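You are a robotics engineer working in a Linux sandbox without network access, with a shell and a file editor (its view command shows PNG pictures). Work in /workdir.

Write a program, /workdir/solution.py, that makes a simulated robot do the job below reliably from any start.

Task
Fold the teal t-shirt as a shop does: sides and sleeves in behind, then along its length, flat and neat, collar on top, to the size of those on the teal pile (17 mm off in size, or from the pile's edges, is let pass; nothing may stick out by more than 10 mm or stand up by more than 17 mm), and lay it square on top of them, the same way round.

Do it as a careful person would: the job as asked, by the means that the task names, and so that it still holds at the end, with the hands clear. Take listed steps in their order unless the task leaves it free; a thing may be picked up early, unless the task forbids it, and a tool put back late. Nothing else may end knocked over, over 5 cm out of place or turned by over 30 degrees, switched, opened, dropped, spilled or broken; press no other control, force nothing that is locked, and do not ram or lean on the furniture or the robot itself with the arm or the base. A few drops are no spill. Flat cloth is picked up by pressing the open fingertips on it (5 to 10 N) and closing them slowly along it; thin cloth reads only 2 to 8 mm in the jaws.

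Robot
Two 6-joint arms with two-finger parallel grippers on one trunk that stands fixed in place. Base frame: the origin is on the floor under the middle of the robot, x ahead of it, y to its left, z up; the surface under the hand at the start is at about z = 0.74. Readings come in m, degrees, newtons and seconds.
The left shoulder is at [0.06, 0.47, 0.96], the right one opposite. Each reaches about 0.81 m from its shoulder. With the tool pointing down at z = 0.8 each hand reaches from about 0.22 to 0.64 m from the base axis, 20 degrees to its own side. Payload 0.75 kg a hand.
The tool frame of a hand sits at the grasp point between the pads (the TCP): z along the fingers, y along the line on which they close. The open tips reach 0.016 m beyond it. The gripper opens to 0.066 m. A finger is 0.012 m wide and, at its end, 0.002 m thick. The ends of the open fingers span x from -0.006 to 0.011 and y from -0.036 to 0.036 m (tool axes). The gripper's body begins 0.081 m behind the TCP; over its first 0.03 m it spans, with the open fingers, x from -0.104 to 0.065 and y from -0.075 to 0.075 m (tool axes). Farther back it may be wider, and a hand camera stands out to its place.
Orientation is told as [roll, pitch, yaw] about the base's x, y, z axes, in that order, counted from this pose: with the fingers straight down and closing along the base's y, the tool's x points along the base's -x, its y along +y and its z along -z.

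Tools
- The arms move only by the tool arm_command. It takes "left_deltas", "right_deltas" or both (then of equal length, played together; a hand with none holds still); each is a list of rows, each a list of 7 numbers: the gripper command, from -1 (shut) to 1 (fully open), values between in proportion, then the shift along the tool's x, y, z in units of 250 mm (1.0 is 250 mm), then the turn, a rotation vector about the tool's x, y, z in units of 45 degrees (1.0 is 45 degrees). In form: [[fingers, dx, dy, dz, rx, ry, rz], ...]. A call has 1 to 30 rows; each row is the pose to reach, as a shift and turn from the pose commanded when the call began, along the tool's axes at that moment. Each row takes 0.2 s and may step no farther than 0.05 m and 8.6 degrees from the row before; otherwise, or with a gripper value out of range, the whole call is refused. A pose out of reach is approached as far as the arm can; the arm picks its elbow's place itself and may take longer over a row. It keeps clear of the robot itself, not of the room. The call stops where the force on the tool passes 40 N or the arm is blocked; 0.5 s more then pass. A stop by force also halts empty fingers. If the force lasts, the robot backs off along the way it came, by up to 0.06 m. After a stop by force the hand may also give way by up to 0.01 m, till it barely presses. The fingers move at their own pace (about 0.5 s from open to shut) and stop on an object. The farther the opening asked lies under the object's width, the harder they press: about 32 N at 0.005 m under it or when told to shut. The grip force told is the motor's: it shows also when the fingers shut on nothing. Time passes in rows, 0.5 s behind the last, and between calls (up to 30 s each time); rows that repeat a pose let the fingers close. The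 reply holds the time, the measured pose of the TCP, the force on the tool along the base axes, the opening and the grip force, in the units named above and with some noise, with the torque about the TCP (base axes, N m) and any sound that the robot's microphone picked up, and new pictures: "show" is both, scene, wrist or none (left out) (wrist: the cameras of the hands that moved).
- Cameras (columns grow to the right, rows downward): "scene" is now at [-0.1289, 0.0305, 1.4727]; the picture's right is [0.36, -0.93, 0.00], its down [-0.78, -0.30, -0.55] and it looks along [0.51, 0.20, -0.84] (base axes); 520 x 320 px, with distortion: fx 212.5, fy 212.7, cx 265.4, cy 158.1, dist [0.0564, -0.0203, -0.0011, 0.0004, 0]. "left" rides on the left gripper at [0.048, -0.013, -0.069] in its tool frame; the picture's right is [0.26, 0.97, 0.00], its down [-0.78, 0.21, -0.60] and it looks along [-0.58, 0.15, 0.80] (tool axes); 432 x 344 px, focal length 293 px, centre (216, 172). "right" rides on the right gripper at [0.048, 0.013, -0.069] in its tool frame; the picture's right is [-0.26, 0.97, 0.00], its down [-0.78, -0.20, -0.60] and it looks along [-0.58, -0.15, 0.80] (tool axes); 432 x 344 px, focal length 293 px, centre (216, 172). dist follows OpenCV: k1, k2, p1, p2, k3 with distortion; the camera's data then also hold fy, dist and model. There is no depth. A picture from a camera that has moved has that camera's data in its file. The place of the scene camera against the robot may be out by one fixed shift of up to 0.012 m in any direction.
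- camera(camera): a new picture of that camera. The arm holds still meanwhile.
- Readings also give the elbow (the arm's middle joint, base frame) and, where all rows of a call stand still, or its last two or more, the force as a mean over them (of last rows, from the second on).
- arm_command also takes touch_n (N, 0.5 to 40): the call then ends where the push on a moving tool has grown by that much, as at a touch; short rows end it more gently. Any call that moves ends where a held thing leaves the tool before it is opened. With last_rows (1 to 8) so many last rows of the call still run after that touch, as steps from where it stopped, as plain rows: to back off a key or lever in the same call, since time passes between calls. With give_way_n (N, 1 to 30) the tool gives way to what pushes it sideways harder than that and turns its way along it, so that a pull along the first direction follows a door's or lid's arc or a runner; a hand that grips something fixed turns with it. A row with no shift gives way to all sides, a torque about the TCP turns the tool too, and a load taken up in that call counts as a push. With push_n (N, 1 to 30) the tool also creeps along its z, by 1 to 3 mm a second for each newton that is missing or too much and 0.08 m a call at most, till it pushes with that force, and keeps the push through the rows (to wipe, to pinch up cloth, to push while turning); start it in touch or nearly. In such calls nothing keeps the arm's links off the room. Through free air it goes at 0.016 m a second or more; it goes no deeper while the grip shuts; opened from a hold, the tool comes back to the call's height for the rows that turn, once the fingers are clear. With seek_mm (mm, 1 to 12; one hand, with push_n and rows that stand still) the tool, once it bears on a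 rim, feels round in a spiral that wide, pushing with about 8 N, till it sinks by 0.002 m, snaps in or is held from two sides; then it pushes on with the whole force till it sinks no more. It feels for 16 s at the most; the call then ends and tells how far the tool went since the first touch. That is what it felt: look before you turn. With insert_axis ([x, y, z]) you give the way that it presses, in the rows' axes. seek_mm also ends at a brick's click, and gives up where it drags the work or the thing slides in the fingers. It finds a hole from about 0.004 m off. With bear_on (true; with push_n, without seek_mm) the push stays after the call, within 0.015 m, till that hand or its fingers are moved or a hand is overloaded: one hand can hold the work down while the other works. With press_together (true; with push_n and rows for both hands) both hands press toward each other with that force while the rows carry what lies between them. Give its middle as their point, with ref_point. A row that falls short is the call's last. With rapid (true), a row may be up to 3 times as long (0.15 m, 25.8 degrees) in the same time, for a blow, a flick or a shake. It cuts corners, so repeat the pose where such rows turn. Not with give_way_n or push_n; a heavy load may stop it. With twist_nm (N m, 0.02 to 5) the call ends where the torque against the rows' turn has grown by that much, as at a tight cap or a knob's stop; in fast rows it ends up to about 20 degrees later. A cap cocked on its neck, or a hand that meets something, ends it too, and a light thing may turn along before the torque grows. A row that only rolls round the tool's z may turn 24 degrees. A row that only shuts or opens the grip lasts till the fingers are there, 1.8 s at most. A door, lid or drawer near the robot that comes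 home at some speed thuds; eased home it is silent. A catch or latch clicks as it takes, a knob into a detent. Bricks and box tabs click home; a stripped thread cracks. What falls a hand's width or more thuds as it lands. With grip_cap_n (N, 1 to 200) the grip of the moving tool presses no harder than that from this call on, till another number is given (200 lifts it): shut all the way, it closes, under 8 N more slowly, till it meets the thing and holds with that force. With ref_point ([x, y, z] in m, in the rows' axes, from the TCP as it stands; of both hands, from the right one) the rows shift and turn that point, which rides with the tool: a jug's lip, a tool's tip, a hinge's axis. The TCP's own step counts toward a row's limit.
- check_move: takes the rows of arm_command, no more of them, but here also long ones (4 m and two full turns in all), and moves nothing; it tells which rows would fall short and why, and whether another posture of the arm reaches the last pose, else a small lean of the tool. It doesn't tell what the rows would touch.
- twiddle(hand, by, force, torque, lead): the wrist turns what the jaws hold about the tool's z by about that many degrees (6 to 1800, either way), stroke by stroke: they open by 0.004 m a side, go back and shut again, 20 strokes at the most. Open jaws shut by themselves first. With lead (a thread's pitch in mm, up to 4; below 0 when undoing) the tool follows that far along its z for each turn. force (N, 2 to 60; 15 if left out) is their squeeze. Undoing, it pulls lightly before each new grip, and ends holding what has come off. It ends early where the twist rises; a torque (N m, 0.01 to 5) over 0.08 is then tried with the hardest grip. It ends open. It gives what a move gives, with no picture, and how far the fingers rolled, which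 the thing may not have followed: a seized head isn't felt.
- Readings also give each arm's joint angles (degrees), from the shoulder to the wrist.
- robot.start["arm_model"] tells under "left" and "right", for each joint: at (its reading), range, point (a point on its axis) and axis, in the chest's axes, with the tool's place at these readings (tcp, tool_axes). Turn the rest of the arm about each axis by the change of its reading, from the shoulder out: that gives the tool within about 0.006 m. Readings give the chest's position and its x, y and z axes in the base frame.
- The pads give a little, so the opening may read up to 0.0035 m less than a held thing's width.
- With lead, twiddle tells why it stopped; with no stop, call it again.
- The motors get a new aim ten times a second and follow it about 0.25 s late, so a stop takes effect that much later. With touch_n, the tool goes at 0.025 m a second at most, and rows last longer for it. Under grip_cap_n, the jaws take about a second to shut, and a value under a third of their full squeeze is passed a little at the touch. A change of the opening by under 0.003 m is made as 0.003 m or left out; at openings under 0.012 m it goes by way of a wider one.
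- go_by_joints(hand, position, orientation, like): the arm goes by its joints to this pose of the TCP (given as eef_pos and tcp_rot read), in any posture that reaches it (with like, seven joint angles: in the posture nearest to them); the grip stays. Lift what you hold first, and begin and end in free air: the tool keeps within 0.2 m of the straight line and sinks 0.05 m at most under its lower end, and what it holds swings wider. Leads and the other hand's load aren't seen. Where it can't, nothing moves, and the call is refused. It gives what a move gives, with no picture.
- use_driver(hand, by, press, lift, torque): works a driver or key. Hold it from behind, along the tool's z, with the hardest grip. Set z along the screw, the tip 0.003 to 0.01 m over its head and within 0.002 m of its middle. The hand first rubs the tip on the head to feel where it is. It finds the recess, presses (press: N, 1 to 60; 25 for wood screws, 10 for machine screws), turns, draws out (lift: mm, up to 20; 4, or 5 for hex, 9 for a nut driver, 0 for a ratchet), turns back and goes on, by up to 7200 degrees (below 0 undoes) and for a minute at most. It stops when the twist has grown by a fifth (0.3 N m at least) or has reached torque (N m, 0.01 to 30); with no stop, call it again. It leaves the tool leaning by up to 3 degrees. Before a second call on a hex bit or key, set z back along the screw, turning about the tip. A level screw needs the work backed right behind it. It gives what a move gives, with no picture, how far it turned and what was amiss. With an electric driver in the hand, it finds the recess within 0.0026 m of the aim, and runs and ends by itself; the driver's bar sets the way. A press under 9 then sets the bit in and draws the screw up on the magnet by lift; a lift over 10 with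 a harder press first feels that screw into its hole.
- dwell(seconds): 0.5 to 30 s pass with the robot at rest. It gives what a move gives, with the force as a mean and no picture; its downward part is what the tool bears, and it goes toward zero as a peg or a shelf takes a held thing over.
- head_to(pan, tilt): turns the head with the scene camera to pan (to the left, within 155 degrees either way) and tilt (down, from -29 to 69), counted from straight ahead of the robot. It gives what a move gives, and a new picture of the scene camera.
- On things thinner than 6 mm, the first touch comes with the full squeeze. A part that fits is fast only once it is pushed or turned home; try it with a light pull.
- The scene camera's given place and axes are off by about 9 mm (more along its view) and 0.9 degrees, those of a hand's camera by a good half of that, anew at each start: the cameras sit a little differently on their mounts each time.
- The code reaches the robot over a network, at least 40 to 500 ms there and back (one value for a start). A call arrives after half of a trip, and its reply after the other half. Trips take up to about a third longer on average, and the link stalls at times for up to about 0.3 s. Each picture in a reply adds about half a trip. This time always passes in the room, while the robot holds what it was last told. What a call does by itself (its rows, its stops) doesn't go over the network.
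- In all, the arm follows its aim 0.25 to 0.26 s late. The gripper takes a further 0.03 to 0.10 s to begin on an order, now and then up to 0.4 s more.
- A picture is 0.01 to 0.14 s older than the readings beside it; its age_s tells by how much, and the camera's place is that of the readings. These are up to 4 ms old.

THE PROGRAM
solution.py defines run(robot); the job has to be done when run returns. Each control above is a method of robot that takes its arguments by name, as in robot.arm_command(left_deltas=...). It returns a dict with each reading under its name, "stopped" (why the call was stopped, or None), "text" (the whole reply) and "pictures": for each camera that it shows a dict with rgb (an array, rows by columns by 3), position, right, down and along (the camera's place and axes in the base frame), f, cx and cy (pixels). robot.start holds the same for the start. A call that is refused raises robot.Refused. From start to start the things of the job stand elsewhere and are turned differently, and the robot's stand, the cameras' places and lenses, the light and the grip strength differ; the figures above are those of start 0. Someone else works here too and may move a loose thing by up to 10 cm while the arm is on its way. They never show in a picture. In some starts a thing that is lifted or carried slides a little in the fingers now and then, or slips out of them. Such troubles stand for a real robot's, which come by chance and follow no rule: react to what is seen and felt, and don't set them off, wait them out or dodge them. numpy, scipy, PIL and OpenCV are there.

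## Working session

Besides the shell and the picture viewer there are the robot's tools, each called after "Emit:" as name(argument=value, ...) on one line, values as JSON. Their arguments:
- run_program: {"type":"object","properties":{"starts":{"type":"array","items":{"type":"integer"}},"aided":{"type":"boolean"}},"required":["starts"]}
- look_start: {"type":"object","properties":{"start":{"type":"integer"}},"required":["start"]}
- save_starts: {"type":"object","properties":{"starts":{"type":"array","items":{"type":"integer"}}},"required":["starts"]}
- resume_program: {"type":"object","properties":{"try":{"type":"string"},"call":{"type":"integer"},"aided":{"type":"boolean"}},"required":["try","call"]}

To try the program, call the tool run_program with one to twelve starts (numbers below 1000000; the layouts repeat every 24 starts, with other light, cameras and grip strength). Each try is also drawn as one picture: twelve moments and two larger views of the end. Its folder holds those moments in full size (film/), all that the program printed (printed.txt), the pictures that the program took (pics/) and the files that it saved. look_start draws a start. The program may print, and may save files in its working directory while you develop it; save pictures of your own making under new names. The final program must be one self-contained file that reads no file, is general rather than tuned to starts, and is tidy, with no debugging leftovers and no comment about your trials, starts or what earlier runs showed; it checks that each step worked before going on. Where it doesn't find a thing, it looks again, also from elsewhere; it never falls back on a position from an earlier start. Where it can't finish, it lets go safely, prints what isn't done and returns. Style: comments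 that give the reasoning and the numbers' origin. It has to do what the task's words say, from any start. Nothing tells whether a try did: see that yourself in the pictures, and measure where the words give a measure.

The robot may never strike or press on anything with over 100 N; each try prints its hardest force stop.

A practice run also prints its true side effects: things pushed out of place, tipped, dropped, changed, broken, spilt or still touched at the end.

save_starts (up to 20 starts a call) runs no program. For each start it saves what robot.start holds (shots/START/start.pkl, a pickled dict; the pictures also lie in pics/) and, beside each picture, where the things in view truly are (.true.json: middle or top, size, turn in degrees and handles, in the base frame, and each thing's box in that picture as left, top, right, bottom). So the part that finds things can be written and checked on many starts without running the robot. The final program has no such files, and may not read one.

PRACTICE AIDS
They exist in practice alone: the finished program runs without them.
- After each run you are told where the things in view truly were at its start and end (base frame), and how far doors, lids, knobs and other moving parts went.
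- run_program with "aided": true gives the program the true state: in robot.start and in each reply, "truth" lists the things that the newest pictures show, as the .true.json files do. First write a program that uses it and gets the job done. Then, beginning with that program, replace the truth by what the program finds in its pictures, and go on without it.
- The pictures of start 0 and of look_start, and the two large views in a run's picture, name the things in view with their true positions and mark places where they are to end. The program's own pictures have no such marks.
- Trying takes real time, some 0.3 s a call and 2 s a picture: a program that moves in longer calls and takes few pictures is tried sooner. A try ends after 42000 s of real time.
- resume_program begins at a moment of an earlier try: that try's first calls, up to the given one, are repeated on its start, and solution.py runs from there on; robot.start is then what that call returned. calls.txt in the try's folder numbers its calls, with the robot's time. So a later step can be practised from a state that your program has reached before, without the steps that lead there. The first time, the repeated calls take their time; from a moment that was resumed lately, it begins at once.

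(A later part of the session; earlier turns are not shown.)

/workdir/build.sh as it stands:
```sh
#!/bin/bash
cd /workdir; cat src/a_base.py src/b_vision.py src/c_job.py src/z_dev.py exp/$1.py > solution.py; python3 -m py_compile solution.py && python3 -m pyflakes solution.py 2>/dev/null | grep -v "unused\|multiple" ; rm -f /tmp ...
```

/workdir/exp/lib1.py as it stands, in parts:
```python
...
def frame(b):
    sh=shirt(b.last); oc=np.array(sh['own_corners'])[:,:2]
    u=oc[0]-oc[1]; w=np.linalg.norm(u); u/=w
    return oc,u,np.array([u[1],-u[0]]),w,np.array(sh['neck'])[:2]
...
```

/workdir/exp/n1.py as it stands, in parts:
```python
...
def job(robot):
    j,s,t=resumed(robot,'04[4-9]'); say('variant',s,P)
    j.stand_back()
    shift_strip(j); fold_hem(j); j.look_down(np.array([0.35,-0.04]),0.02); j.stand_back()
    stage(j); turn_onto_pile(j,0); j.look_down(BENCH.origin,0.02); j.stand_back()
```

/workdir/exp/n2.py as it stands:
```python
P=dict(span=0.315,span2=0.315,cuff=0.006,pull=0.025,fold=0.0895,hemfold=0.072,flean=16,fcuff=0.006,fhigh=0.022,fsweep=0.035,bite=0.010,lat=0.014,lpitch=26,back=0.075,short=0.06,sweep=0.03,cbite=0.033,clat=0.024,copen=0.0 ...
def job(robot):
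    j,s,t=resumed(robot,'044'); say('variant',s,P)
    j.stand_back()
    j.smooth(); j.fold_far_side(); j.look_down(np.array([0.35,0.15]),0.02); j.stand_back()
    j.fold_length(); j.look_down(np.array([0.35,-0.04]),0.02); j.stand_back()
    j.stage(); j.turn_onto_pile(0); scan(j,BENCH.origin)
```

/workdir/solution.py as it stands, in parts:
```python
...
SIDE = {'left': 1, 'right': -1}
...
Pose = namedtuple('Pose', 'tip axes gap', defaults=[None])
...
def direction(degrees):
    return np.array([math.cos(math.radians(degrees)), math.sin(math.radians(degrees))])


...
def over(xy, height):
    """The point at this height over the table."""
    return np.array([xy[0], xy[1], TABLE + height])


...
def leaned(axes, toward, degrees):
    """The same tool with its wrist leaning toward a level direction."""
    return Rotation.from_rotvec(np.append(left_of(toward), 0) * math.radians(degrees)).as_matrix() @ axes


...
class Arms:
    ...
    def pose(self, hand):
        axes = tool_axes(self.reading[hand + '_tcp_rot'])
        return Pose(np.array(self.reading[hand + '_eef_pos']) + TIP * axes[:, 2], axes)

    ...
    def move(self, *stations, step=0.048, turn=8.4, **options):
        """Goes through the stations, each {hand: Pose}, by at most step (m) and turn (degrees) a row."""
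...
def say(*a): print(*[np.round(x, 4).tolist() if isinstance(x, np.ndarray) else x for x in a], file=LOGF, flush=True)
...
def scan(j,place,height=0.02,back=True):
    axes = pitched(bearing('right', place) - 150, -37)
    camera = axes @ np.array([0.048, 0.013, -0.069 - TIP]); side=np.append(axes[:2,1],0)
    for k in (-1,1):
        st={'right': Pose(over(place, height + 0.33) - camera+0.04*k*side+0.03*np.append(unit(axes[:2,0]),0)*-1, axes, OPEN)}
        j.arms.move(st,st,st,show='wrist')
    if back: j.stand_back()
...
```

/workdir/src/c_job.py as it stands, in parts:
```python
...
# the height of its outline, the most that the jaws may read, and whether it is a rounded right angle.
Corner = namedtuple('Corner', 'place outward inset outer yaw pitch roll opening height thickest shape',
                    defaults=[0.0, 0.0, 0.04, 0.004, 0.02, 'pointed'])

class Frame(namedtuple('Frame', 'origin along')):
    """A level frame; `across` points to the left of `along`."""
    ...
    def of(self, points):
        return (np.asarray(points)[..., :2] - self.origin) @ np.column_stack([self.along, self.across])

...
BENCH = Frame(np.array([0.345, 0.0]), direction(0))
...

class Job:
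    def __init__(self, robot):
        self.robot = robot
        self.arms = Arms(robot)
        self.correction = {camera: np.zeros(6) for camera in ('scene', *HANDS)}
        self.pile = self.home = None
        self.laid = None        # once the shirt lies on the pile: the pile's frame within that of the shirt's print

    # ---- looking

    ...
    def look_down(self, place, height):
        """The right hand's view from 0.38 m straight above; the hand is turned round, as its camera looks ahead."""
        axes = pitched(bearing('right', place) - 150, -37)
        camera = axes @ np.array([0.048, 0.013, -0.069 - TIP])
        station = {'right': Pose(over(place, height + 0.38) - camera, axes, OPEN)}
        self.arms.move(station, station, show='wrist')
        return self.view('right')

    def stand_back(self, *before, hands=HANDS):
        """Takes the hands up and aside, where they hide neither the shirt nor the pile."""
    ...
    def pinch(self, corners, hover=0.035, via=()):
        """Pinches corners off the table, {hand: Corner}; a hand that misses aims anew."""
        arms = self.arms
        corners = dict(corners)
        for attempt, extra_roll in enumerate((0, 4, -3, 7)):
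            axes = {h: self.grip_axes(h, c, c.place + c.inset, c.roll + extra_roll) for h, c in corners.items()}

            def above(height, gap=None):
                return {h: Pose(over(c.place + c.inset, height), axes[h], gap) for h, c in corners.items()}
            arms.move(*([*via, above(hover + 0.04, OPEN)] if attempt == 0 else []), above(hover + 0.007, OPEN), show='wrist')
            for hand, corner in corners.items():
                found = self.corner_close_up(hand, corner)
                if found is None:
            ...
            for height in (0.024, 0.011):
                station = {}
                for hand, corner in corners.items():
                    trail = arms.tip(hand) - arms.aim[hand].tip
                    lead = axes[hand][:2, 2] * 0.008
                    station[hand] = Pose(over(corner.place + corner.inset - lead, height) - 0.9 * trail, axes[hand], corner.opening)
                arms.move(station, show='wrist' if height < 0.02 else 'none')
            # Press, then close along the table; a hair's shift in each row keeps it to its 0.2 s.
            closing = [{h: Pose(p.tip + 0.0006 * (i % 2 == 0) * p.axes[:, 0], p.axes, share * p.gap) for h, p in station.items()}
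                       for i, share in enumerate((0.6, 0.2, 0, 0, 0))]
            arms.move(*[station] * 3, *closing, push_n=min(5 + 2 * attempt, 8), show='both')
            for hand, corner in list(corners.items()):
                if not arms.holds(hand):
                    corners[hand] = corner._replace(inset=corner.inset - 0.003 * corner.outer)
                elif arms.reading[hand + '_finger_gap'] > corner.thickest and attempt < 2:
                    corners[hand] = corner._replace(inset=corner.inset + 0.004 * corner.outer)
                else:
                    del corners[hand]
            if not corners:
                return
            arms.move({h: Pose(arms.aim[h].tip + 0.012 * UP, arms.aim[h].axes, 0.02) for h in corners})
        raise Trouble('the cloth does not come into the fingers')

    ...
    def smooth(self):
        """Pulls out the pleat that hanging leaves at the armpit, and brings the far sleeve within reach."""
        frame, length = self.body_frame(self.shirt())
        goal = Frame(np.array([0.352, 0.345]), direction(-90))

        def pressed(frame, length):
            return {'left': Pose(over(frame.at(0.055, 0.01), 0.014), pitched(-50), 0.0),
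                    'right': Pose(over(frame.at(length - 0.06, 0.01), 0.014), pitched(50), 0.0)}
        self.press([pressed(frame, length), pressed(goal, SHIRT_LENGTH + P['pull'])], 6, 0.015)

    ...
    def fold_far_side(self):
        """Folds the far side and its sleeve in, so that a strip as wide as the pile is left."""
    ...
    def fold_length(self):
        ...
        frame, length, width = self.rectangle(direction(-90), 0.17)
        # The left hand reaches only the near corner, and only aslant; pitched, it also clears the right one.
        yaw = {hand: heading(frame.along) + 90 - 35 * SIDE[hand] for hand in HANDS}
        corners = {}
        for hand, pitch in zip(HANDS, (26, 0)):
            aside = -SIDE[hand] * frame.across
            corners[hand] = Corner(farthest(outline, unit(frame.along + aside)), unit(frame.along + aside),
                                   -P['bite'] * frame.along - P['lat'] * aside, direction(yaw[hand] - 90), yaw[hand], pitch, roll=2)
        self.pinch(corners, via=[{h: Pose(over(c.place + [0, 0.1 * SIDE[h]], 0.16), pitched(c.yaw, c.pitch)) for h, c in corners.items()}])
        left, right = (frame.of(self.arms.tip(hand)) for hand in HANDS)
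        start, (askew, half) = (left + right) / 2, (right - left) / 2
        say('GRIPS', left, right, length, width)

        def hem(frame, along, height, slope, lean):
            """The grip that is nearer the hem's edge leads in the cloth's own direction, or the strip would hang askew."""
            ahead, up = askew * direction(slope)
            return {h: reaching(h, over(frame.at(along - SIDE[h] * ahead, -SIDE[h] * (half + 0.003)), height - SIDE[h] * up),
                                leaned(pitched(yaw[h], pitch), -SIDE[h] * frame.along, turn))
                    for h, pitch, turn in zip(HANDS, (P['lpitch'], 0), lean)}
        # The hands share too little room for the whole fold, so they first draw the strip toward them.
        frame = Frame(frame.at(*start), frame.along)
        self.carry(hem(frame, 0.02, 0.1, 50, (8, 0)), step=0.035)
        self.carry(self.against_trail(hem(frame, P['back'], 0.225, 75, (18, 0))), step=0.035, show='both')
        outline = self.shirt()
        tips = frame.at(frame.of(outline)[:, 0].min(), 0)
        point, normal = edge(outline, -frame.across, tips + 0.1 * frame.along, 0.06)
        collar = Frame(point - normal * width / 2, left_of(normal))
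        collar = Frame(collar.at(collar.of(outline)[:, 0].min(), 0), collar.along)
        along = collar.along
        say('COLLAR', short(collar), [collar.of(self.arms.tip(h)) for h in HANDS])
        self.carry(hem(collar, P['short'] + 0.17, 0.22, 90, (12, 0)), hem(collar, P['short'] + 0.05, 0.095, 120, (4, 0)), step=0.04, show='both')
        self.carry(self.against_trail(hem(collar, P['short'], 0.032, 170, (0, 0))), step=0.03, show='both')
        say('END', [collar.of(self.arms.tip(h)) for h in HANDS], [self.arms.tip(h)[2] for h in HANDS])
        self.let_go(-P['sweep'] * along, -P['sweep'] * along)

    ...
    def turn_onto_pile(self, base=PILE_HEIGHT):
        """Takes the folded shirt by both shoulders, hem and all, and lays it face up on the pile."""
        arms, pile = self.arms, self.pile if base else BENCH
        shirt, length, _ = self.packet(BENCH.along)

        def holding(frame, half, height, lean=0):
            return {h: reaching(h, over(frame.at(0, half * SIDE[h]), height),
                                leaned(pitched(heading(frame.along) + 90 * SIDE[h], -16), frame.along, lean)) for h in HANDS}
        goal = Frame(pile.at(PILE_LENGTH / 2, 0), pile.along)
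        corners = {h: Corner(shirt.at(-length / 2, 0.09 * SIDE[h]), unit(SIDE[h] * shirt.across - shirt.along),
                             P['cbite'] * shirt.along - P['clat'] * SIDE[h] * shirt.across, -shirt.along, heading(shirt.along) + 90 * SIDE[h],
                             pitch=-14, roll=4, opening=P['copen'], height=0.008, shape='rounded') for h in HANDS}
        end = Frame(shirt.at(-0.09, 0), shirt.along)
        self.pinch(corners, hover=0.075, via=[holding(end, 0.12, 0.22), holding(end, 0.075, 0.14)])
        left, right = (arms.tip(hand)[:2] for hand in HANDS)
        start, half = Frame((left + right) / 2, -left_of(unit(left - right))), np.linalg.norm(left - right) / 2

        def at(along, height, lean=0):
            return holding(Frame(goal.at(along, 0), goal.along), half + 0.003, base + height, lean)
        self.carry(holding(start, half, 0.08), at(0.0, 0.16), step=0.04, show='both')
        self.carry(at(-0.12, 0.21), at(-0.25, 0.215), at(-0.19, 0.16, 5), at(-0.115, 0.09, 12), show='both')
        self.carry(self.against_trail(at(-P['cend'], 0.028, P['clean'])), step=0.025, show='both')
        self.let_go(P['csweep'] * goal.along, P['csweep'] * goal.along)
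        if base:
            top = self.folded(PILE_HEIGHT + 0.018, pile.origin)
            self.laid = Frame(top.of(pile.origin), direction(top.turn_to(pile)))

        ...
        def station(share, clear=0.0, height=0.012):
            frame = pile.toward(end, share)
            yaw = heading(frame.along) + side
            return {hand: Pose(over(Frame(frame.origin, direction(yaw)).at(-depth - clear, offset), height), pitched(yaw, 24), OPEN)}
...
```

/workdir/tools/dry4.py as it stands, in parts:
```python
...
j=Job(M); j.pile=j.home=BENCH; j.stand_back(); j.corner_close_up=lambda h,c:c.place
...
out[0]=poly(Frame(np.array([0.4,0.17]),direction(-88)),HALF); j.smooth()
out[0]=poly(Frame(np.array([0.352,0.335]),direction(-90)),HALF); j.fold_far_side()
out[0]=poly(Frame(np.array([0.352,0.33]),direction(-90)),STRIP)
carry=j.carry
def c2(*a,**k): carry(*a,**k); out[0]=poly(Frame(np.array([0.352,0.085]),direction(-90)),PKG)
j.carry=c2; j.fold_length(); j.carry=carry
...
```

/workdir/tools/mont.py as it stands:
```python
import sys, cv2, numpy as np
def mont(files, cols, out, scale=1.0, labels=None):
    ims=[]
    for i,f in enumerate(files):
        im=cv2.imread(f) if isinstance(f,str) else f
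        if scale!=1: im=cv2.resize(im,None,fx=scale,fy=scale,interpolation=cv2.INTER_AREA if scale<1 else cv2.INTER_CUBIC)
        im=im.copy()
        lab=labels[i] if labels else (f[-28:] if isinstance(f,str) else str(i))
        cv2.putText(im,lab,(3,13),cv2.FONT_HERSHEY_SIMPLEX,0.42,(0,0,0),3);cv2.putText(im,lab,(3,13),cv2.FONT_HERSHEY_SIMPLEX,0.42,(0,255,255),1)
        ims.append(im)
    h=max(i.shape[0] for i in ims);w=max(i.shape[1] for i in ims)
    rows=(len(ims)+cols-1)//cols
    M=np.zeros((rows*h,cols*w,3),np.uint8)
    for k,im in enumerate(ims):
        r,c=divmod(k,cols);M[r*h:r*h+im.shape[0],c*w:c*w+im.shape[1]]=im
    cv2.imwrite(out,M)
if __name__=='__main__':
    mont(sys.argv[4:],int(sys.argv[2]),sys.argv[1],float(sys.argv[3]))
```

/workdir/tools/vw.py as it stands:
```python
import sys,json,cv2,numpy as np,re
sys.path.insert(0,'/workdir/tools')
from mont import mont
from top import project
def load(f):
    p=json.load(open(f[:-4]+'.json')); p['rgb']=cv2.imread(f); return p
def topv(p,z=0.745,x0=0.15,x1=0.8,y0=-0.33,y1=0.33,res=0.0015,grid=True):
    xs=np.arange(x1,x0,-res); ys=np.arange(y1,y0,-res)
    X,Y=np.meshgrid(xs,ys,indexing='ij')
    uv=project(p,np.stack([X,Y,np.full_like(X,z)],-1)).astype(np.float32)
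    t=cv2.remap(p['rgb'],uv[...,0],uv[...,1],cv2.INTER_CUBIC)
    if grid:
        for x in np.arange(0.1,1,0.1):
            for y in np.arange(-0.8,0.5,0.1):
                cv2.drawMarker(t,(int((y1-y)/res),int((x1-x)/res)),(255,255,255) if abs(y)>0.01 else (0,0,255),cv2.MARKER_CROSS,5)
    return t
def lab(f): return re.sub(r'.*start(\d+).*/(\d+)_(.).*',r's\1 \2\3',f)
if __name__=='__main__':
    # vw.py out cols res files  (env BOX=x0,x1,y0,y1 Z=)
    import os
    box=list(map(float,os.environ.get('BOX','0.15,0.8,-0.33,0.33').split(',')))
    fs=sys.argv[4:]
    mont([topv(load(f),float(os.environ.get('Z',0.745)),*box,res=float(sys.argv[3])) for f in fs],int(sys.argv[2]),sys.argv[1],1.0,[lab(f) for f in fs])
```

```bash
cd /workdir && grep -v "^     shirt" runs/057_start7/log.txt | cut -c1-190 | head -150; BOX=0.18,0.76,-0.3,0.42 python3 tools/seq.py v/a.png 4 1.2 'top:stand_back' 057
```

```text
variant 7 {'span': 0.315, 'span2': 0.315, 'cuff': 0.006, 'pull': 0.025, 'fold': 0.0895, 'hemfold': 0.072, 'flean': 16, 'fcuff': 0.006, 'fhigh': 0.022, 'fsweep': 0.035, 'bite': 0.01, 'lat': 0
[1] job.stand_back both t=75.2 real=1  
     left tip [0.2973, 0.4484, 1.1045] [-1.2, -24.1, -20.1] err [-3, -2, -16] F [0.5, -0.6, -1.3] gap 0.066  
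     right tip [0.297, -0.4504, 1.1124] [0.9, -24.0, 19.3] err [-3, 0, -8] F [0.0, 0.8, -0.6] gap 0.066  
  > body_frame -> F(0.408,0.257,-96.8) 0.4421
[2] job.smooth.press both t=78.3 real=4  
     left tip [0.4095, 0.2001, 0.7512] [-0.5, 0.2, -49.6] err [-2, -1, -3] F [-0.5, -1.1, 1.1] gap 0.0  
     right tip [0.3736, -0.1263, 0.7524] [-0.2, 0.2, 49.6] err [1, -3, -2] F [-0.5, 0.6, 0.3] gap 0.0  
[3] job.smooth.press! both t=82.3 real=37  
     left tip [0.3633, 0.2782, 0.7429] [-0.3, -1.0, -50.6] err [1, -12, -11] F [2.3, -3.7, 8.2] gap 0.0  
     right tip [0.3646, -0.065, 0.7409] [-0.2, 0.0, 49.8] err [3, -5, -13] F [-1.6, -3.0, 7.4] gap 0.0  
[4] job.smooth.press.stand_back both t=85.7 real=47  
     left tip [0.2986, 0.4531, 1.1117] [-0.6, -23.4, -19.5] err [-1, 3, -8] F [0.2, -1.4, -0.8] gap 0.066  
     right tip [0.2971, -0.4457, 1.1091] [0.6, -23.7, 20.0] err [-3, 4, -11] F [1.0, 0.7, -2.2] gap 0.066  
[5] job.fold_far_side.pinch both t=89.3 real=50  
     left tip [0.5818, 0.2337, 0.7713] [-4.3, -0.6, -68.4] err [-6, 13, -11] F [-4.0, 1.4, 0.6] gap 0.066  
     right tip [0.4978, -0.095, 0.7751] [-2.8, -0.8, -89.1] err [-5, 0, -7] F [-2.6, -2.5, -0.1] gap 0.066  
  > corner_close_up left [0.5935, 0.223] -> [0.5914 0.203 ]
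  > corner_close_up right [0.5096, -0.1092] -> [ 0.5147 -0.1101]
[6] job.fold_far_side.pinch both t=90.7 real=52  
     left tip [0.5951, 0.1963, 0.7932] [-2.3, -2.7, -69.5] err [4, 6, 20] F [-11.0, 5.9, 2.3] gap 0.034 !!slack -0.004 
     right tip [0.5035, -0.0921, 0.7618] [-2.9, -0.4, -89.0] err [-9, 4, -8] F [-4.6, -2.2, 1.3] gap 0.04  
[7] job.fold_far_side.pinch both t=91.6 real=56  
     left tip [0.59, 0.1991, 0.7419] [-2.5, -2.5, -68.9] err [7, 3, 9] F [4.2, -2.1, 13.4] gap 0.034  
     right tip [0.508, -0.0951, 0.7502] [-2.8, -0.3, -89.1] err [-7, 5, -8] F [-2.8, -1.6, 0.3] gap 0.04  
[8] job.fold_far_side.pinch! both t=99.2 real=111  
     left tip [0.5828, 0.2013, 0.7425] [-3.4, -1.3, -69.1] err [0, 5, 9] F [4.0, -2.9, 6.2] gap 0.0022  
     right tip [0.5102, -0.093, 0.7406] [-2.2, 0.0, -89.1] err [-5, 6, -18] F [-4.2, -1.9, 6.5] gap 0.0024  
[9] job.fold_far_side.carry both t=101.8 real=133  
     left tip [0.3601, 0.1994, 0.8147] [6.7, 1.4, -94.1] err [0, 4, -5] F [1.7, -1.1, -1.1] gap 0.0022  
     right tip [0.3779, -0.0999, 0.7837] [6.8, -1.6, -85.3] err [-2, -3, -14] F [1.7, 1.4, -1.8] gap 0.0024  
[10] job.fold_far_side.carry both t=103.0 real=146  
     left tip [0.3035, 0.1927, 0.7713] [15.8, 1.5, -94.8] err [3, 4, 5] F [0.5, -0.4, 0.5] gap 0.0022  
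     right tip [0.3566, -0.101, 0.756] [14.8, -3.0, -82.0] err [0, -6, -12] F [1.8, 1.9, -1.6] gap 0.0022  
[11] job.fold_far_side.let_go.stand_back both t=107.5 real=158  
     left tip [0.297, 0.4532, 1.1173] [-0.1, -24.5, -20.7] err [-3, 3, -3] F [-1.1, -0.4, -0.7] gap 0.066  
     right tip [0.2982, -0.4508, 1.1107] [0.6, -24.1, 19.4] err [-2, -1, -9] F [0.1, 0.1, -2.2] gap 0.066  
[12] job.look_down right t=110.8 real=160  ['right hand out of reach, approached as far as the arm can: row 13 (row 13: the arm is stretched; short by 0.007 m and 1.0 degrees)']
     right tip [0.3359, 0.1085, 1.0383] [5.0, 31.8, -74.7] err [0, -53, -5] F [-1.4, -1.6, -1.0] gap 0.066 !!slack -0.032 
[13] job.stand_back both t=114.2 real=162  
     left tip [0.2974, 0.4535, 1.119] [-0.2, -24.7, -20.4] err [-3, 4, -1] F [0.1, 0.4, -2.0] gap 0.066  
     right tip [0.2996, -0.4504, 1.1173] [1.6, -25.2, 18.9] err [0, 0, -3] F [0.3, -0.6, 1.1] gap 0.066  
  > rectangle -> F(0.351,0.098,-90.5) 0.4441 0.1834
[14] job.fold_length.pinch both t=117.9 real=165  
     left tip [0.2878, -0.0944, 0.7743] [3.4, -24.6, -36.7] err [2, 14, -8] F [-1.2, 3.5, 0.7] gap 0.066  
     right tip [0.4148, -0.1017, 0.7836] [2.5, 0.3, 35.0] err [-6, 3, 2] F [-1.0, -2.0, 0.3] gap 0.066  
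  > corner_close_up left [0.2717, -0.1183] -> [ 0.2566 -0.1293]
  > corner_close_up right [0.4343, -0.1143] -> [ 0.4363 -0.1143]
[15] job.fold_length.pinch both t=119.3 real=167  
     left tip [0.2663, -0.1189, 0.7634] [3.5, -25.2, -37.2] err [1, 11, -8] F [-1.2, 3.7, 0.7] gap 0.04  
     right tip [0.4202, -0.1013, 0.7634] [2.7, 0.2, 34.6] err [-7, 5, 1] F [-2.3, -1.0, 0.1] gap 0.04  
[16] job.fold_length.pinch both t=120.1 real=171  ["left hand out of reach, approached as far as the arm can: row 1 (row 1: the arm would meet the robot's body; short by 0.013 m and 0.0 degr
     left tip [0.2664, -0.119, 0.7636] [3.5, -25.3, -37.1] err [-1, 9, 6] F [-0.7, 3.7, 0.4] gap 0.04  
     right tip [0.4236, -0.1017, 0.754] [2.8, -0.2, 34.6] err [-6, 8, 4] F [-0.1, 0.0, 0.3] gap 0.04  
[17] job.fold_length.pinch! both t=129.5 real=256  
     left tip [0.2767, -0.1392, 0.7429] [1.5, -26.6, -35.8] err [10, -12, -15] F [-1.3, 4.3, 6.6] gap 0.002  
     right tip [0.4307, -0.1073, 0.742] [2.4, -0.4, 34.7] err [2, 2, -8] F [-0.2, 0.1, 6.4] gap 0.0036  
GRIPS [0.2374, -0.0727] [0.2042, 0.0811] 0.44414692876186346 0.1834474168288696
[18] job.fold_length.carry both t=131.0 real=269  
     left tip [0.2721, -0.1494, 0.8267] [-5.9, -28.8, -32.7] err [-1, 4, -26] F [0.8, -4.2, -0.7] gap 0.0018  
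     right tip [0.4291, -0.1353, 0.8114] [-0.1, 2.0, 34.6] err [-4, -2, -16] F [1.3, 1.3, -1.2] gap 0.0036  
[19] job.fold_length.carry both t=132.6 real=284  
     left tip [0.2782, -0.2019, 0.9864] [-23.8, -39.3, -22.7] err [4, 3, -18] F [-0.3, 4.2, -1.4] gap 0.0018  
     right tip [0.4331, -0.1936, 0.9461] [0.0, 2.3, 34.5] err [-4, -1, -17] F [-1.4, 0.7, -0.8] gap 0.0036  
COLLAR F(0.355,0.103,-91.7) [array([ 0.30687137, -0.06806417]), array([0.2938618 , 0.08652387])]
[20] job.fold_length.carry both t=134.9 real=302  
     left tip [0.2731, 0.0051, 0.8356] [-3.0, -27.0, -34.5] err [1, 2, -14] F [1.5, -2.0, -0.7] gap 0.0018  
     right tip [0.4296, -0.0221, 0.8138] [-0.3, 1.1, 34.6] err [-2, -4, -7] F [-3.4, -3.0, -0.4] gap 0.0036  
[21] job.fold_length.carry both t=136.2 real=315  
     left tip [0.274, 0.0559, 0.7861] [-0.2, -26.3, -35.8] err [0, -4, -1] F [1.8, -0.5, 1.1] gap 0.0018  
     right tip [0.4337, 0.0237, 0.7727] [2.7, -8.9, 34.2] err [-1, -4, -3] F [-0.9, -1.2, 0.8] gap 0.0036  
END [array([ 0.04926871, -0.07993452]), array([0.076663  , 0.08066292])] [np.float64(0.7860563045010989), np.float64(0.7727101902914267)]
[22] job.fold_length.let_go.stand_back both t=140.5 real=335  
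     left tip [0.2998, 0.452, 1.1092] [-1.1, -24.4, -19.6] err [0, 2, -11] F [-0.8, -0.8, -0.7] gap 0.066  
     right tip [0.2972, -0.4487, 1.1125] [0.5, -23.9, 19.4] err [-3, 1, -8] F [-0.9, -0.8, -1.4] gap 0.0658  
[23] job.look_down right t=144.3 real=337  
     right tip [0.3369, -0.0313, 1.0323] [-0.2, 35.9, -94.1] err [-1, -5, -11] F [-1.8, -2.9, -0.8] gap 0.0658  
[24] job.stand_back both t=147.9 real=340  
     left tip [0.3005, 0.4516, 1.1115] [-1.2, -24.5, -19.7] err [1, 2, -8] F [-0.1, -0.2, -0.3] gap 0.066  
     right tip [0.2993, -0.452, 1.1176] [0.5, -24.6, 19.4] err [-1, -2, -2] F [-0.2, 0.0, 0.9] gap 0.0658  
  > rectangle -> F(0.357,-0.018,-88.6) 0.2266 0.199
[25] job.stage.slide.press both t=151.2 real=343  
     left tip [0.4096, 0.0274, 0.7659] [-1.3, -17.6, -48.0] err [3, 2, -4] F [1.4, -1.6, 0.7] gap 0.0  
     right tip [0.3128, -0.0626, 0.7695] [17.4, 4.9, -48.0] err [4, -2, -1] F [-0.2, -0.1, 0.5] gap 0.0  
[26] job.stage.slide.press! both t=156.7 real=411  
     left tip [0.4312, 0.0548, 0.7502] [-17.6, -0.3, 39.5] err [1, -4, -20] F [-2.3, 1.6, 5.1] gap 0.0  
     right tip [0.5234, -0.0516, 0.7482] [0.6, -17.0, 40.3] err [-6, 7, -22] F [-4.4, -1.6, 1.5] gap 0.0  
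[27] job.stage.slide.press.stand_back both t=160.2 real=426  
     left tip [0.2977, 0.4519, 1.1077] [-1.2, -24.5, -18.8] err [-2, 2, -12] F [-0.1, 0.6, -0.4] gap 0.066  
     right tip [0.2987, -0.4533, 1.1104] [0.8, -25.0, 19.0] err [-1, -3, -10] F [-0.6, 0.7, -0.7] gap 0.066  
  > rectangle -> F(0.475,-0.009,-10.7) 0.2389 0.1912
[28] job.stage.slide.press both t=163.5 real=430  
     left tip [0.4713, 0.0606, 0.7684] [-10.2, -15.0, -9.3] err [4, 2, -2] F [1.1, -0.5, 0.0] gap 0.0  
     right tip [0.4537, -0.0732, 0.773] [15.5, -10.4, -12.6] err [11, -4, 3] F [-0.6, -0.4, 0.3] gap 0.0  
[29] job.stage.slide.press! both t=168.1 real=475  
     left tip [0.5997, 0.0662, 0.7548] [-14.8, -18.8, 2.2] err [0, -5, -15] F [-2.0, 1.1, 2.7] gap 0.0  
     right tip [0.6087, -0.0661, 0.7513] [14.7, -19.3, -2.7] err [9, 5, -19] F [-4.5, -1.9, 2.2] gap 0.0  
[30] job.stage.slide.press.stand_back both t=171.5 real=490  
     left tip [0.2975, 0.4515, 1.1084] [-1.3, -24.6, -18.5] err [-3, 2, -12] F [-0.5, -1.4, -1.5] gap 0.066  
     right tip [0.3, -0.4537, 1.1094] [1.2, -25.0, 19.1] err [0, -4, -11] F [-0.5, -0.1, -1.3] gap 0.066  
  > rectangle -> F(0.616,-0.002,-1.4) 0.2433 0.1859
[31] job.turn_onto_pile.pinch both t=175.9 real=493  
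     left tip [0.5348, 0.0725, 0.8152] [-4.1, 19.6, 88.4] err [5, 6, -7] F [-1.4, 0.9, 0.6] gap 0.066  
     right tip [0.5329, -0.0711, 0.8242] [4.8, 18.3, -90.6] err [7, -5, 2] F [0.1, 0.4, 0.6] gap 0.066  
  > corner_close_up left [0.4969, 0.0911] -> [0.4943 0.0964]
  > corner_close_up right [0.4925, -0.0888] -> [ 0.5005 -0.0961]
[32] job.turn_onto_pile.pinch both t=176.9 real=495  
     left tip [0.5307, 0.0754, 0.7696] [-4.7, 19.9, 88.1] err [9, 7, -1] F [1.1, -0.6, 1.2] gap 0.06  
     right tip [0.5323, -0.0719, 0.7655] [4.9, 18.2, -90.0] err [5, -1, 3] F [0.7, 0.5, 0.1] gap 0.06  
[33] job.turn_onto_pile.pinch both t=177.7 real=501  
     left tip [0.5278, 0.0744, 0.7532] [-4.7, 20.0, 88.1] err [10, 6, 2] F [0.2, -0.7, 1.3] gap 0.06  
     right tip [0.534, -0.0744, 0.7508] [4.9, 18.2, -90.0] err [5, 0, 3] F [0.2, 0.7, 0.4] gap 0.06  
[34] job.turn_onto_pile.pinch! both t=185.7 real=621  
     left tip [0.5317, 0.0712, 0.7515] [-5.6, 20.6, 88.1] err [14, 4, 0] F [3.2, -1.4, 6.9] gap 0.0044  
     right tip [0.5392, -0.0728, 0.7439] [5.2, 18.6, -90.3] err [10, 1, -4] F [-0.6, -1.3, 6.2] gap 0.0068  
[35] job.turn_onto_pile.carry both t=187.4 real=641  
     left tip [0.454, 0.0735, 0.8824] [1.7, 14.8, 89.8] err [-5, -2, -18] F [3.2, -2.3, 0.4] gap 0.0042  
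     right tip [0.4576, -0.0757, 0.8808] [-1.6, 15.0, -89.9] err [-2, -1, -19] F [3.2, 1.4, -0.8] gap 0.0064  
[36] job.turn_onto_pile.carry both t=190.3 real=671  
     left tip [0.3364, 0.078, 0.8259] [13.4, 14.4, 93.1] err [-8, 3, -4] F [-2.6, 1.6, -0.8] gap 0.0042  
     right tip [0.3399, -0.08, 0.8241] [-13.0, 14.8, -93.1] err [-5, -5, -6] F [-1.8, -1.4, 1.0] gap 0.0064  
[37] job.turn_onto_pile.carry both t=191.9 real=690  
     left tip [0.3979, 0.0746, 0.7652] [21.8, 13.9, 95.0] err [-11, 2, -6] F [-2.2, 2.3, 1.2] gap 0.0042  
     right tip [0.3978, -0.0714, 0.7676] [-21.3, 14.2, -95.5] err [-8, -1, -6] F [-2.1, -1.9, 1.1] gap 0.0064  
[38] job.turn_onto_pile.let_go.stand_back both t=196.8 real=710  
     left tip [0.314, 0.4285, 1.107] [-1.5, -20.8, -12.4] err [3, -1, 1] F [0.8, -0.9, 0.6] gap 0.0632  
     right tip [0.3111, -0.4306, 1.1039] [1.6, -21.3, 11.9] err [0, -1, -2] F [0.6, 0.0, 1.3] gap 0.0608  
[39] job.turn_onto_pile.let_go.stand_back both t=198.1 real=711  
     left tip [0.3023, 0.4475, 1.1215] [-0.6, -24.1, -20.3] err [2, -3, 1] F [0.1, -0.7, 1.2] gap 0.066  
     right tip [0.2987, -0.4505, 1.1178] [0.5, -24.5, 19.9] err [-1, -1, -2] F [0.4, 0.6, 1.0] gap 0.066  
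[40] job.scan right t=202.1 real=714  
     right tip [0.2892, -0.022, 0.9839] [-0.6, 36.0, -91.1] err [-2, -6, -9] F [-1.2, -1.3, -0.7] gap 0.066  
[41] job.scan right t=203.5 real=716  
     right tip [0.3677, -0.025, 0.984] [-1.0, 36.2, -91.6] err [-4, -7, -9] F [-1.8, -2.0, -0.6] gap 0.066  
[42] job.scan.stand_back both t=207.2 real=719  
     left tip [0.3017, 0.448, 1.1207] [-0.5, -24.2, -20.3] err [2, -2, 1] F [0.1, 1.2, -0.4] gap 0.066  
     right tip [0.3007, -0.4507, 1.1164] [0.2, -24.7, 20.0] err [1, -1, -4] F [1.7, 0.2, 0.6] gap 0.066  
```

View /workdir/v/a.png

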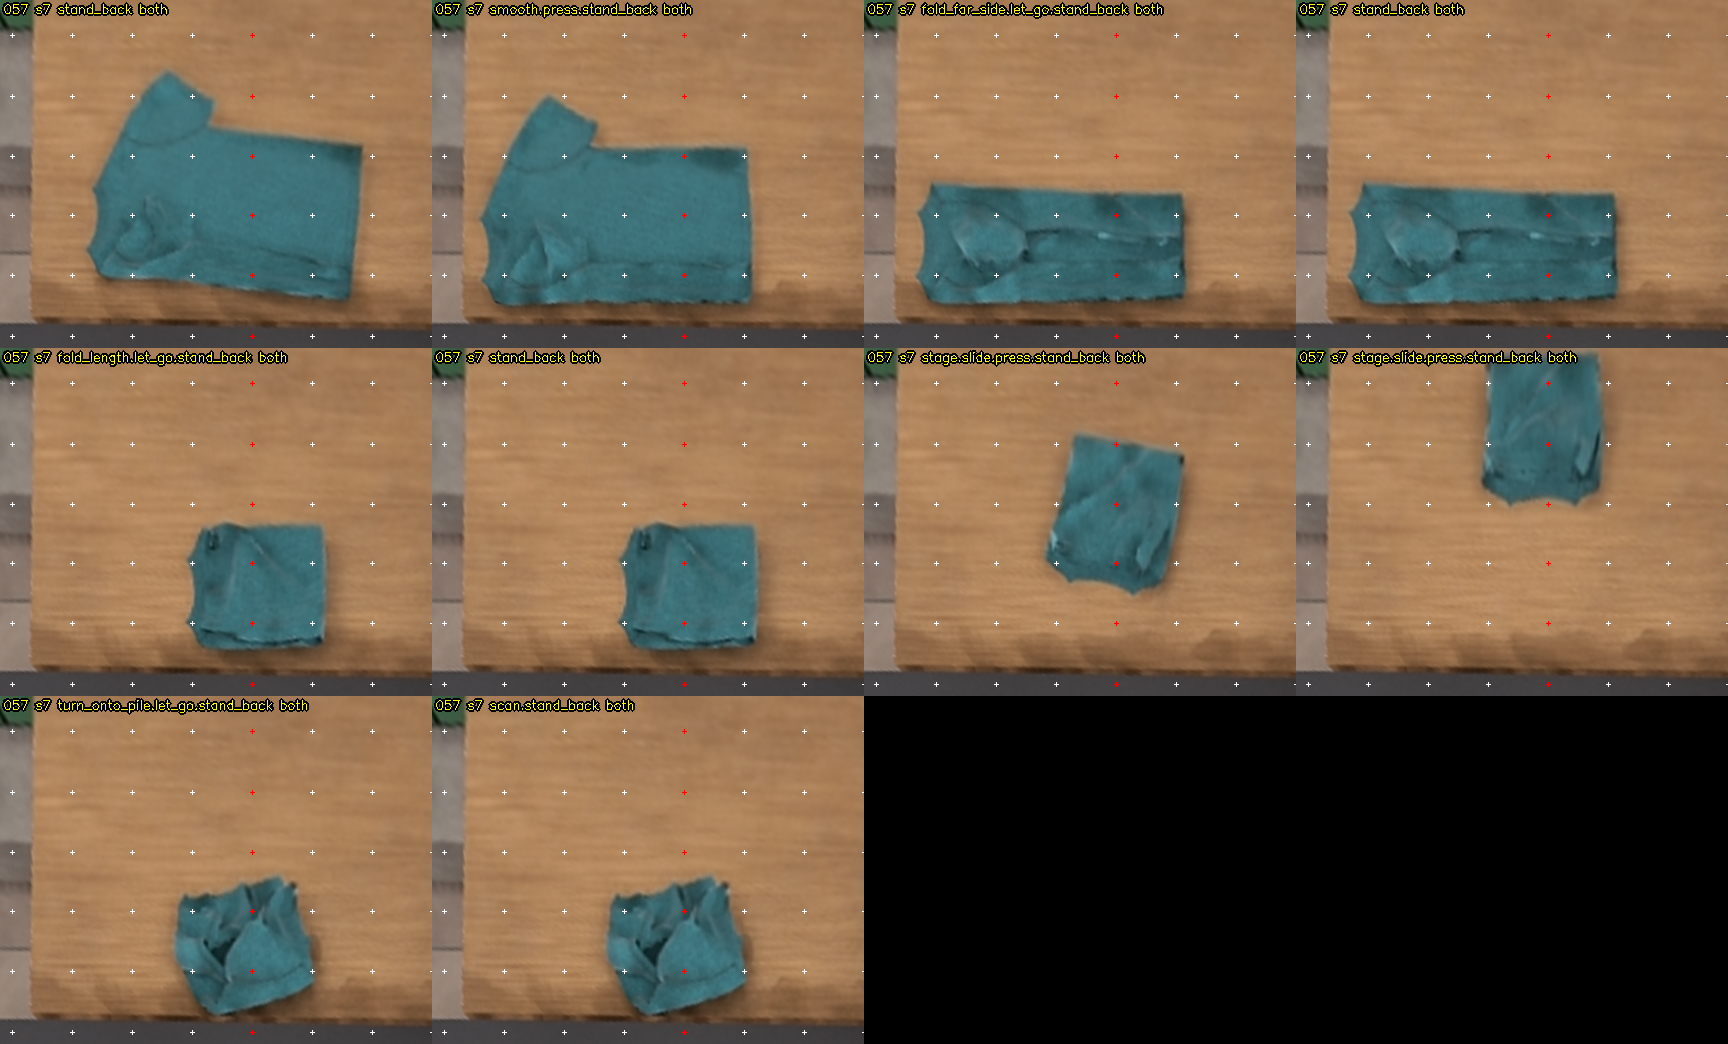

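```bash
cd /workdir && python3 tools/seq.py v/a.png 4 1.3 'r:look_down:1,l:turn_onto_pile.pinch:0,r:turn_onto_pile.pinch:0,l:turn_onto_pile.pinch:1,r:turn_onto_pile.pinch:1,l:turn_onto_pile.pinch!,r:turn_onto_pile.pinch!,s:turn_onto_pile.carry:0,l:turn_onto_pile.carry:0,r:turn_onto_pile.carry:0,s:turn_onto_pile.carry:1,s:turn_onto_pile.carry:2' 057; grep -A3 "^\[\(11\|22\|27\|30\|34\|35\)\]" runs/057_start7/log.txt | grep "shirt"
```

```text
     shirt [[0.356, -0.119, 0.758], [0.316, -0.115, 0.757], [0.381, 0.213, 0.754], [0.305, 0.212, 0.773]] [0.348, 0.3, 0.742] 0.773
     shirt [[0.381, 0.063, 0.745], [0.326, 0.051, 0.747], [0.392, -0.003, 0.751], [0.316, 0.007, 0.755]] [0.354, 0.082, 0.742] 0.778
     shirt [[0.392, 0.032, 0.745], [0.398, -0.029, 0.747], [0.461, 0.026, 0.749], [0.439, -0.045, 0.755]] [0.371, 0.009, 0.742] 0.777
     shirt [[0.526, 0.023, 0.745], [0.543, -0.035, 0.747], [0.594, 0.03, 0.749], [0.587, -0.041, 0.755]] [0.509, -0.003, 0.742] 0.776
     shirt [[0.508, 0.029, 0.748], [0.531, -0.038, 0.759], [0.576, 0.032, 0.749], [0.569, -0.037, 0.755]] [0.508, -0.012, 0.746] 0.784
     shirt [[0.414, 0.054, 0.88], [0.447, -0.041, 0.893], [0.443, 0.007, 0.806], [0.478, -0.035, 0.86]] [0.442, -0.069, 0.851] 0.916
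```

View /workdir/v/a.png

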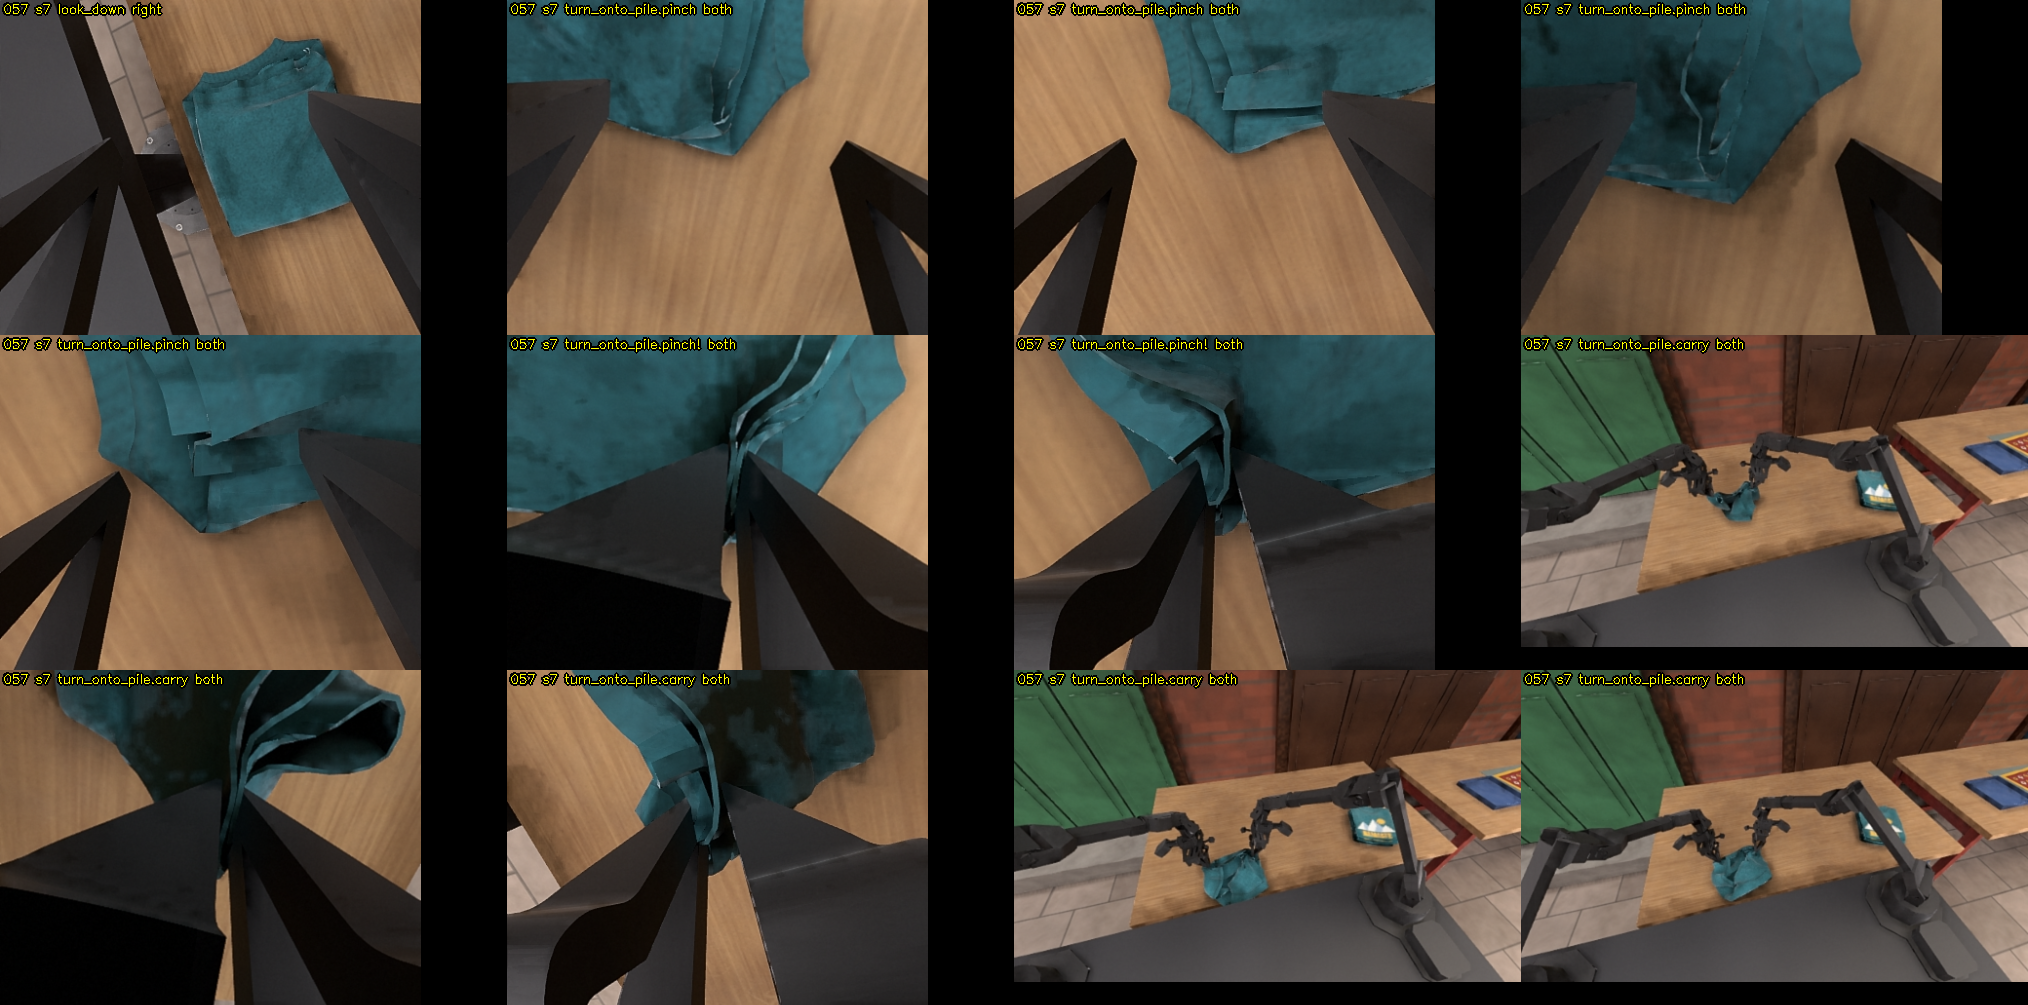

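```bash
cd /workdir && python3 - <<'E'
p='src/c_job.py'; s=open(p).read()
s=s.replace("""'place outward inset outer yaw pitch roll opening height thickest shape',
                    defaults=[0.0, 0.0, 0.04, 0.004, 0.02, 'pointed'])""","""'place outward inset outer yaw pitch roll opening height thickest shape stack',
                    defaults=[0.0, 0.0, 0.04, 0.004, 0.02, 'pointed', 0.0])""")
old=s[s.index("            closing = [{h: Pose(p.tip + 0.0006"):s.index("            for hand, corner in list(corners.items()):")]
new='''            shares = (0.85, 0.7, 0.55, 0.4, 0.2, 0, 0, 0) if any(c.stack for c in corners.values()) else (0.6, 0.2, 0, 0, 0)
            closing = [{h: scooping(p._replace(tip=p.tip + 0.0006 * (i % 2 == 0) * p.axes[:, 0]), corners[h], share)
                        for h, p in station.items()} for i, share in enumerate(shares)]
            arms.move(*[station] * 3, *closing, push_n=min(5 + 2 * attempt, 8), show='both')
            places.update({hand: corner.place for hand, corner in corners.items()})
'''
s=s.replace(old,new)
s=s.replace("        corners = dict(corners)\n","        corners, places = dict(corners), {}\n")
s=s.replace("            if not corners:\n                return\n","            if not corners:\n                return places\n")
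s=s.replace('''class Job:
''','''def scooping(pose, corner, share):
    """The hand closed to this share of its opening.

    At the edge of a stack the inner fingertip stays on top and the hand rolls over it, so that the
    outer one keeps to the table and takes the lowest layer along.
    """
    gap = share * pose.gap
    if not corner.stack:
        return pose._replace(gap=gap)
    first, now = (math.asin(corner.stack / max(g, 2 * corner.stack)) for g in (pose.gap, gap))
    return Pose(pose.tip - np.append(corner.outer, 0) * (pose.gap * math.cos(first) - gap * math.cos(now)) / 2,
                leaned(pose.axes, corner.outer, math.degrees(now - first)), gap)


class Job:
''')
s=s.replace("goal = Frame(np.array([0.352, 0.345]), direction(-90))","goal = Frame(np.array([0.365, 0.36]), direction(-90))")
s=s.replace("        self.pinch(corners, via=[{h: Pose(over(c.place + [0, 0.1 * SIDE[h]], 0.16)","        places = self.pinch(corners, via=[{h: Pose(over(c.place + [0, 0.1 * SIDE[h]], 0.16)")
s=s.replace("        say('GRIPS', left, right, length, width)\n","""        bite = np.mean([frame.of(place)[0] for place in places.values()]) - start[0] + 0.019
        say('GRIPS', left, right, length, width, bite)
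""")
s=s.replace("hem(frame, P['back'], 0.225, 75","hem(frame, frame.origin[1] + P['back'], 0.225, 75")
s=s.replace("P['short'] + 0.17","P['short'] + bite + 0.17").replace("P['short'] + 0.05","P['short'] + bite + 0.05").replace("hem(collar, P['short'], 0.032","hem(collar, P['short'] + bite, 0.032")
s=s.replace("pitch=-14, roll=4, opening=P['copen'], height=0.008, shape='rounded')","pitch=-14, roll=math.degrees(math.asin(P['stack'] / P['copen'])), opening=P['copen'], height=0.008, shape='rounded', stack=P['stack'])")
open(p,'w').write(s)
p='exp/n2.py'; s=open(p).read()
s=s.replace("back=0.075,short=0.06","back=0.195,short=0.018").replace("cbite=0.033","stack=0.012,cbite=0.02").replace("copen=0.06,cend=0.058","copen=0.05,cend=0.045")
s=s.replace("j.look_down(np.array([0.35,0.15]),0.02); j.stand_back()","").replace("j.fold_far_side(); ","j.fold_far_side()")
s=s.replace("scan(j,BENCH.origin)","j.look_down(BENCH.origin,0.02); j.stand_back()")
open(p,'w').write(s)
E
sed -i 's/0.352,0.335/0.365,0.35/; s/0.352,0.33\]/0.365,0.345]/; s/0.352,0.085/0.365,0.1/' tools/dry4.py; python3 tools/dry4.py n2; ./build.sh n2; tail -5 runs/057_start7/calls.txt; tail -7 solution.py | cut -c1-200
```

```text
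stand_back                                         {'slack': 0.031, 'j7': 55.676, 'bend': 81.649, 'gap': 0.233, 'near': 0.241, 'low': 0.37}
smooth.press                                       {'slack': 0.018, 'j7': 22.354, 'bend': 36.811, 'gap': 0.152, 'near': 0.256, 'low': 0.086}
smooth.press.stand_back                            {'slack': 0.023, 'j7': 23.41, 'bend': 44.485, 'gap': 0.177, 'near': 0.241, 'low': 0.131}
fold_far_side.pinch                                {'slack': 0.002, 'j7': 124.97, 'bend': 63.02, 'gap': 0.197, 'near': 0.26, 'low': 0.081}
fold_far_side.carry                                {'slack': 0.004, 'j7': 155.83, 'bend': 21.871, 'gap': 0.161, 'near': 0.326, 'low': 0.082}
fold_far_side.let_go.stand_back                    {'slack': 0.029, 'j7': 158.596, 'bend': 21.378, 'gap': 0.168, 'near': 0.238, 'low': 0.083}
fold_length.pinch                                  {'slack': 0.017, 'j7': 55.862, 'bend': 40.857, 'gap': 0.02, 'near': 0.245, 'low': 0.047}
fold_length.c2.carry                               {'slack': 0.006, 'j7': 64.748, 'bend': 22.224, 'gap': 0.002, 'near': 0.457, 'low': 0.068}
fold_length.let_go.stand_back                      {'slack': 0.004, 'j7': 67.157, 'bend': 19.418, 'gap': 0.0, 'near': 0.241, 'low': 0.069}
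stage.slide.slide.press                            {'slack': 0.004, 'j7': 108.705, 'bend': 27.429, 'gap': 0.013, 'near': 0.247, 'low': 0.075}
stage.slide.slide.press.stand_back                 {'slack': 0.008, 'j7': 87.967, 'bend': 42.719, 'gap': 0.038, 'near': 0.241, 'low': 0.12}
turn_onto_pile.pinch                               {'slack': 0.007, 'j7': 138.708, 'bend': 17.051, 'gap': 0.068, 'near': 0.26, 'low': 0.038}
turn_onto_pile.carry                               {'slack': 0.004, 'j7': 154.582, 'bend': 30.543, 'gap': 0.068, 'near': 0.426, 'low': 0.068}
turn_onto_pile.let_go.stand_back                   {'slack': 0.006, 'j7': 128.079, 'bend': 78.073, 'gap': 0.069, 'near': 0.241, 'low': 0.14}
64 196.8 s arm_command
65 198.1 s arm_command
66 202.1 s arm_command
67 203.5 s arm_command
68 207.2 s arm_command
P=dict(span=0.315,span2=0.315,cuff=0.006,pull=0.025,fold=0.0895,hemfold=0.072,flean=16,fcuff=0.006,fhigh=0.022,fsweep=0.035,bite=0.010,lat=0.014,lpitch=26,back=0.195,short=0.018,sweep=0.03,stack=0.012
def job(robot):
    j,s,t=resumed(robot,'044'); say('variant',s,P)
    j.stand_back()
    j.smooth(); j.fold_far_side()
    j.fold_length(); j.look_down(np.array([0.35,-0.04]),0.02); j.stand_back()
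    j.stage(); j.turn_onto_pile(0); j.look_down(BENCH.origin,0.02); j.stand_back()
```

Emit:
resume_program(try="044_start7", call=26, aided=true)

```text
start 7: the program ran to its end; ended at 197 s after 44 calls; force stops 0; side effects: none; picture: runs/058_start7/film.png
truly, at the start (base frame, m): teal t-shirt middle [0.464, -0.069, 0.768], its own corners (two of the hem, then the upper outer ends) [[0.412, -0.03, 0.742], [0.407, -0.121, 0.742], [0.425, -0.158, 0.741], [0.454, 0.023, 0.741]], the middle of its top edge [0.549, -0.125, 0.742], 20% lying open; folded teal t-shirt middle [0.427, -0.647, 0.792], turned -112.0 degrees; folded teal t-shirt middle [0.426, -0.655, 0.771], turned -110.0 degrees; folded teal t-shirt middle [0.433, -0.649, 0.75], turned -113.0 degrees
truly, at the end (base frame, m): teal t-shirt middle [0.316, -0.028, 0.758], its own corners (two of the hem, then the upper outer ends) [[0.411, 0.034, 0.753], [0.447, -0.035, 0.757], [0.279, -0.024, 0.786], [0.32, -0.012, 0.772]], the middle of its top edge [0.345, -0.108, 0.771], 32% lying open; folded teal t-shirt middle [0.427, -0.647, 0.792], turned -112.0 degrees; folded teal t-shirt middle [0.426, -0.655, 0.771], turned -110.0 degrees; folded teal t-shirt middle [0.433, -0.649, 0.75], turned -113.0 degrees
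```

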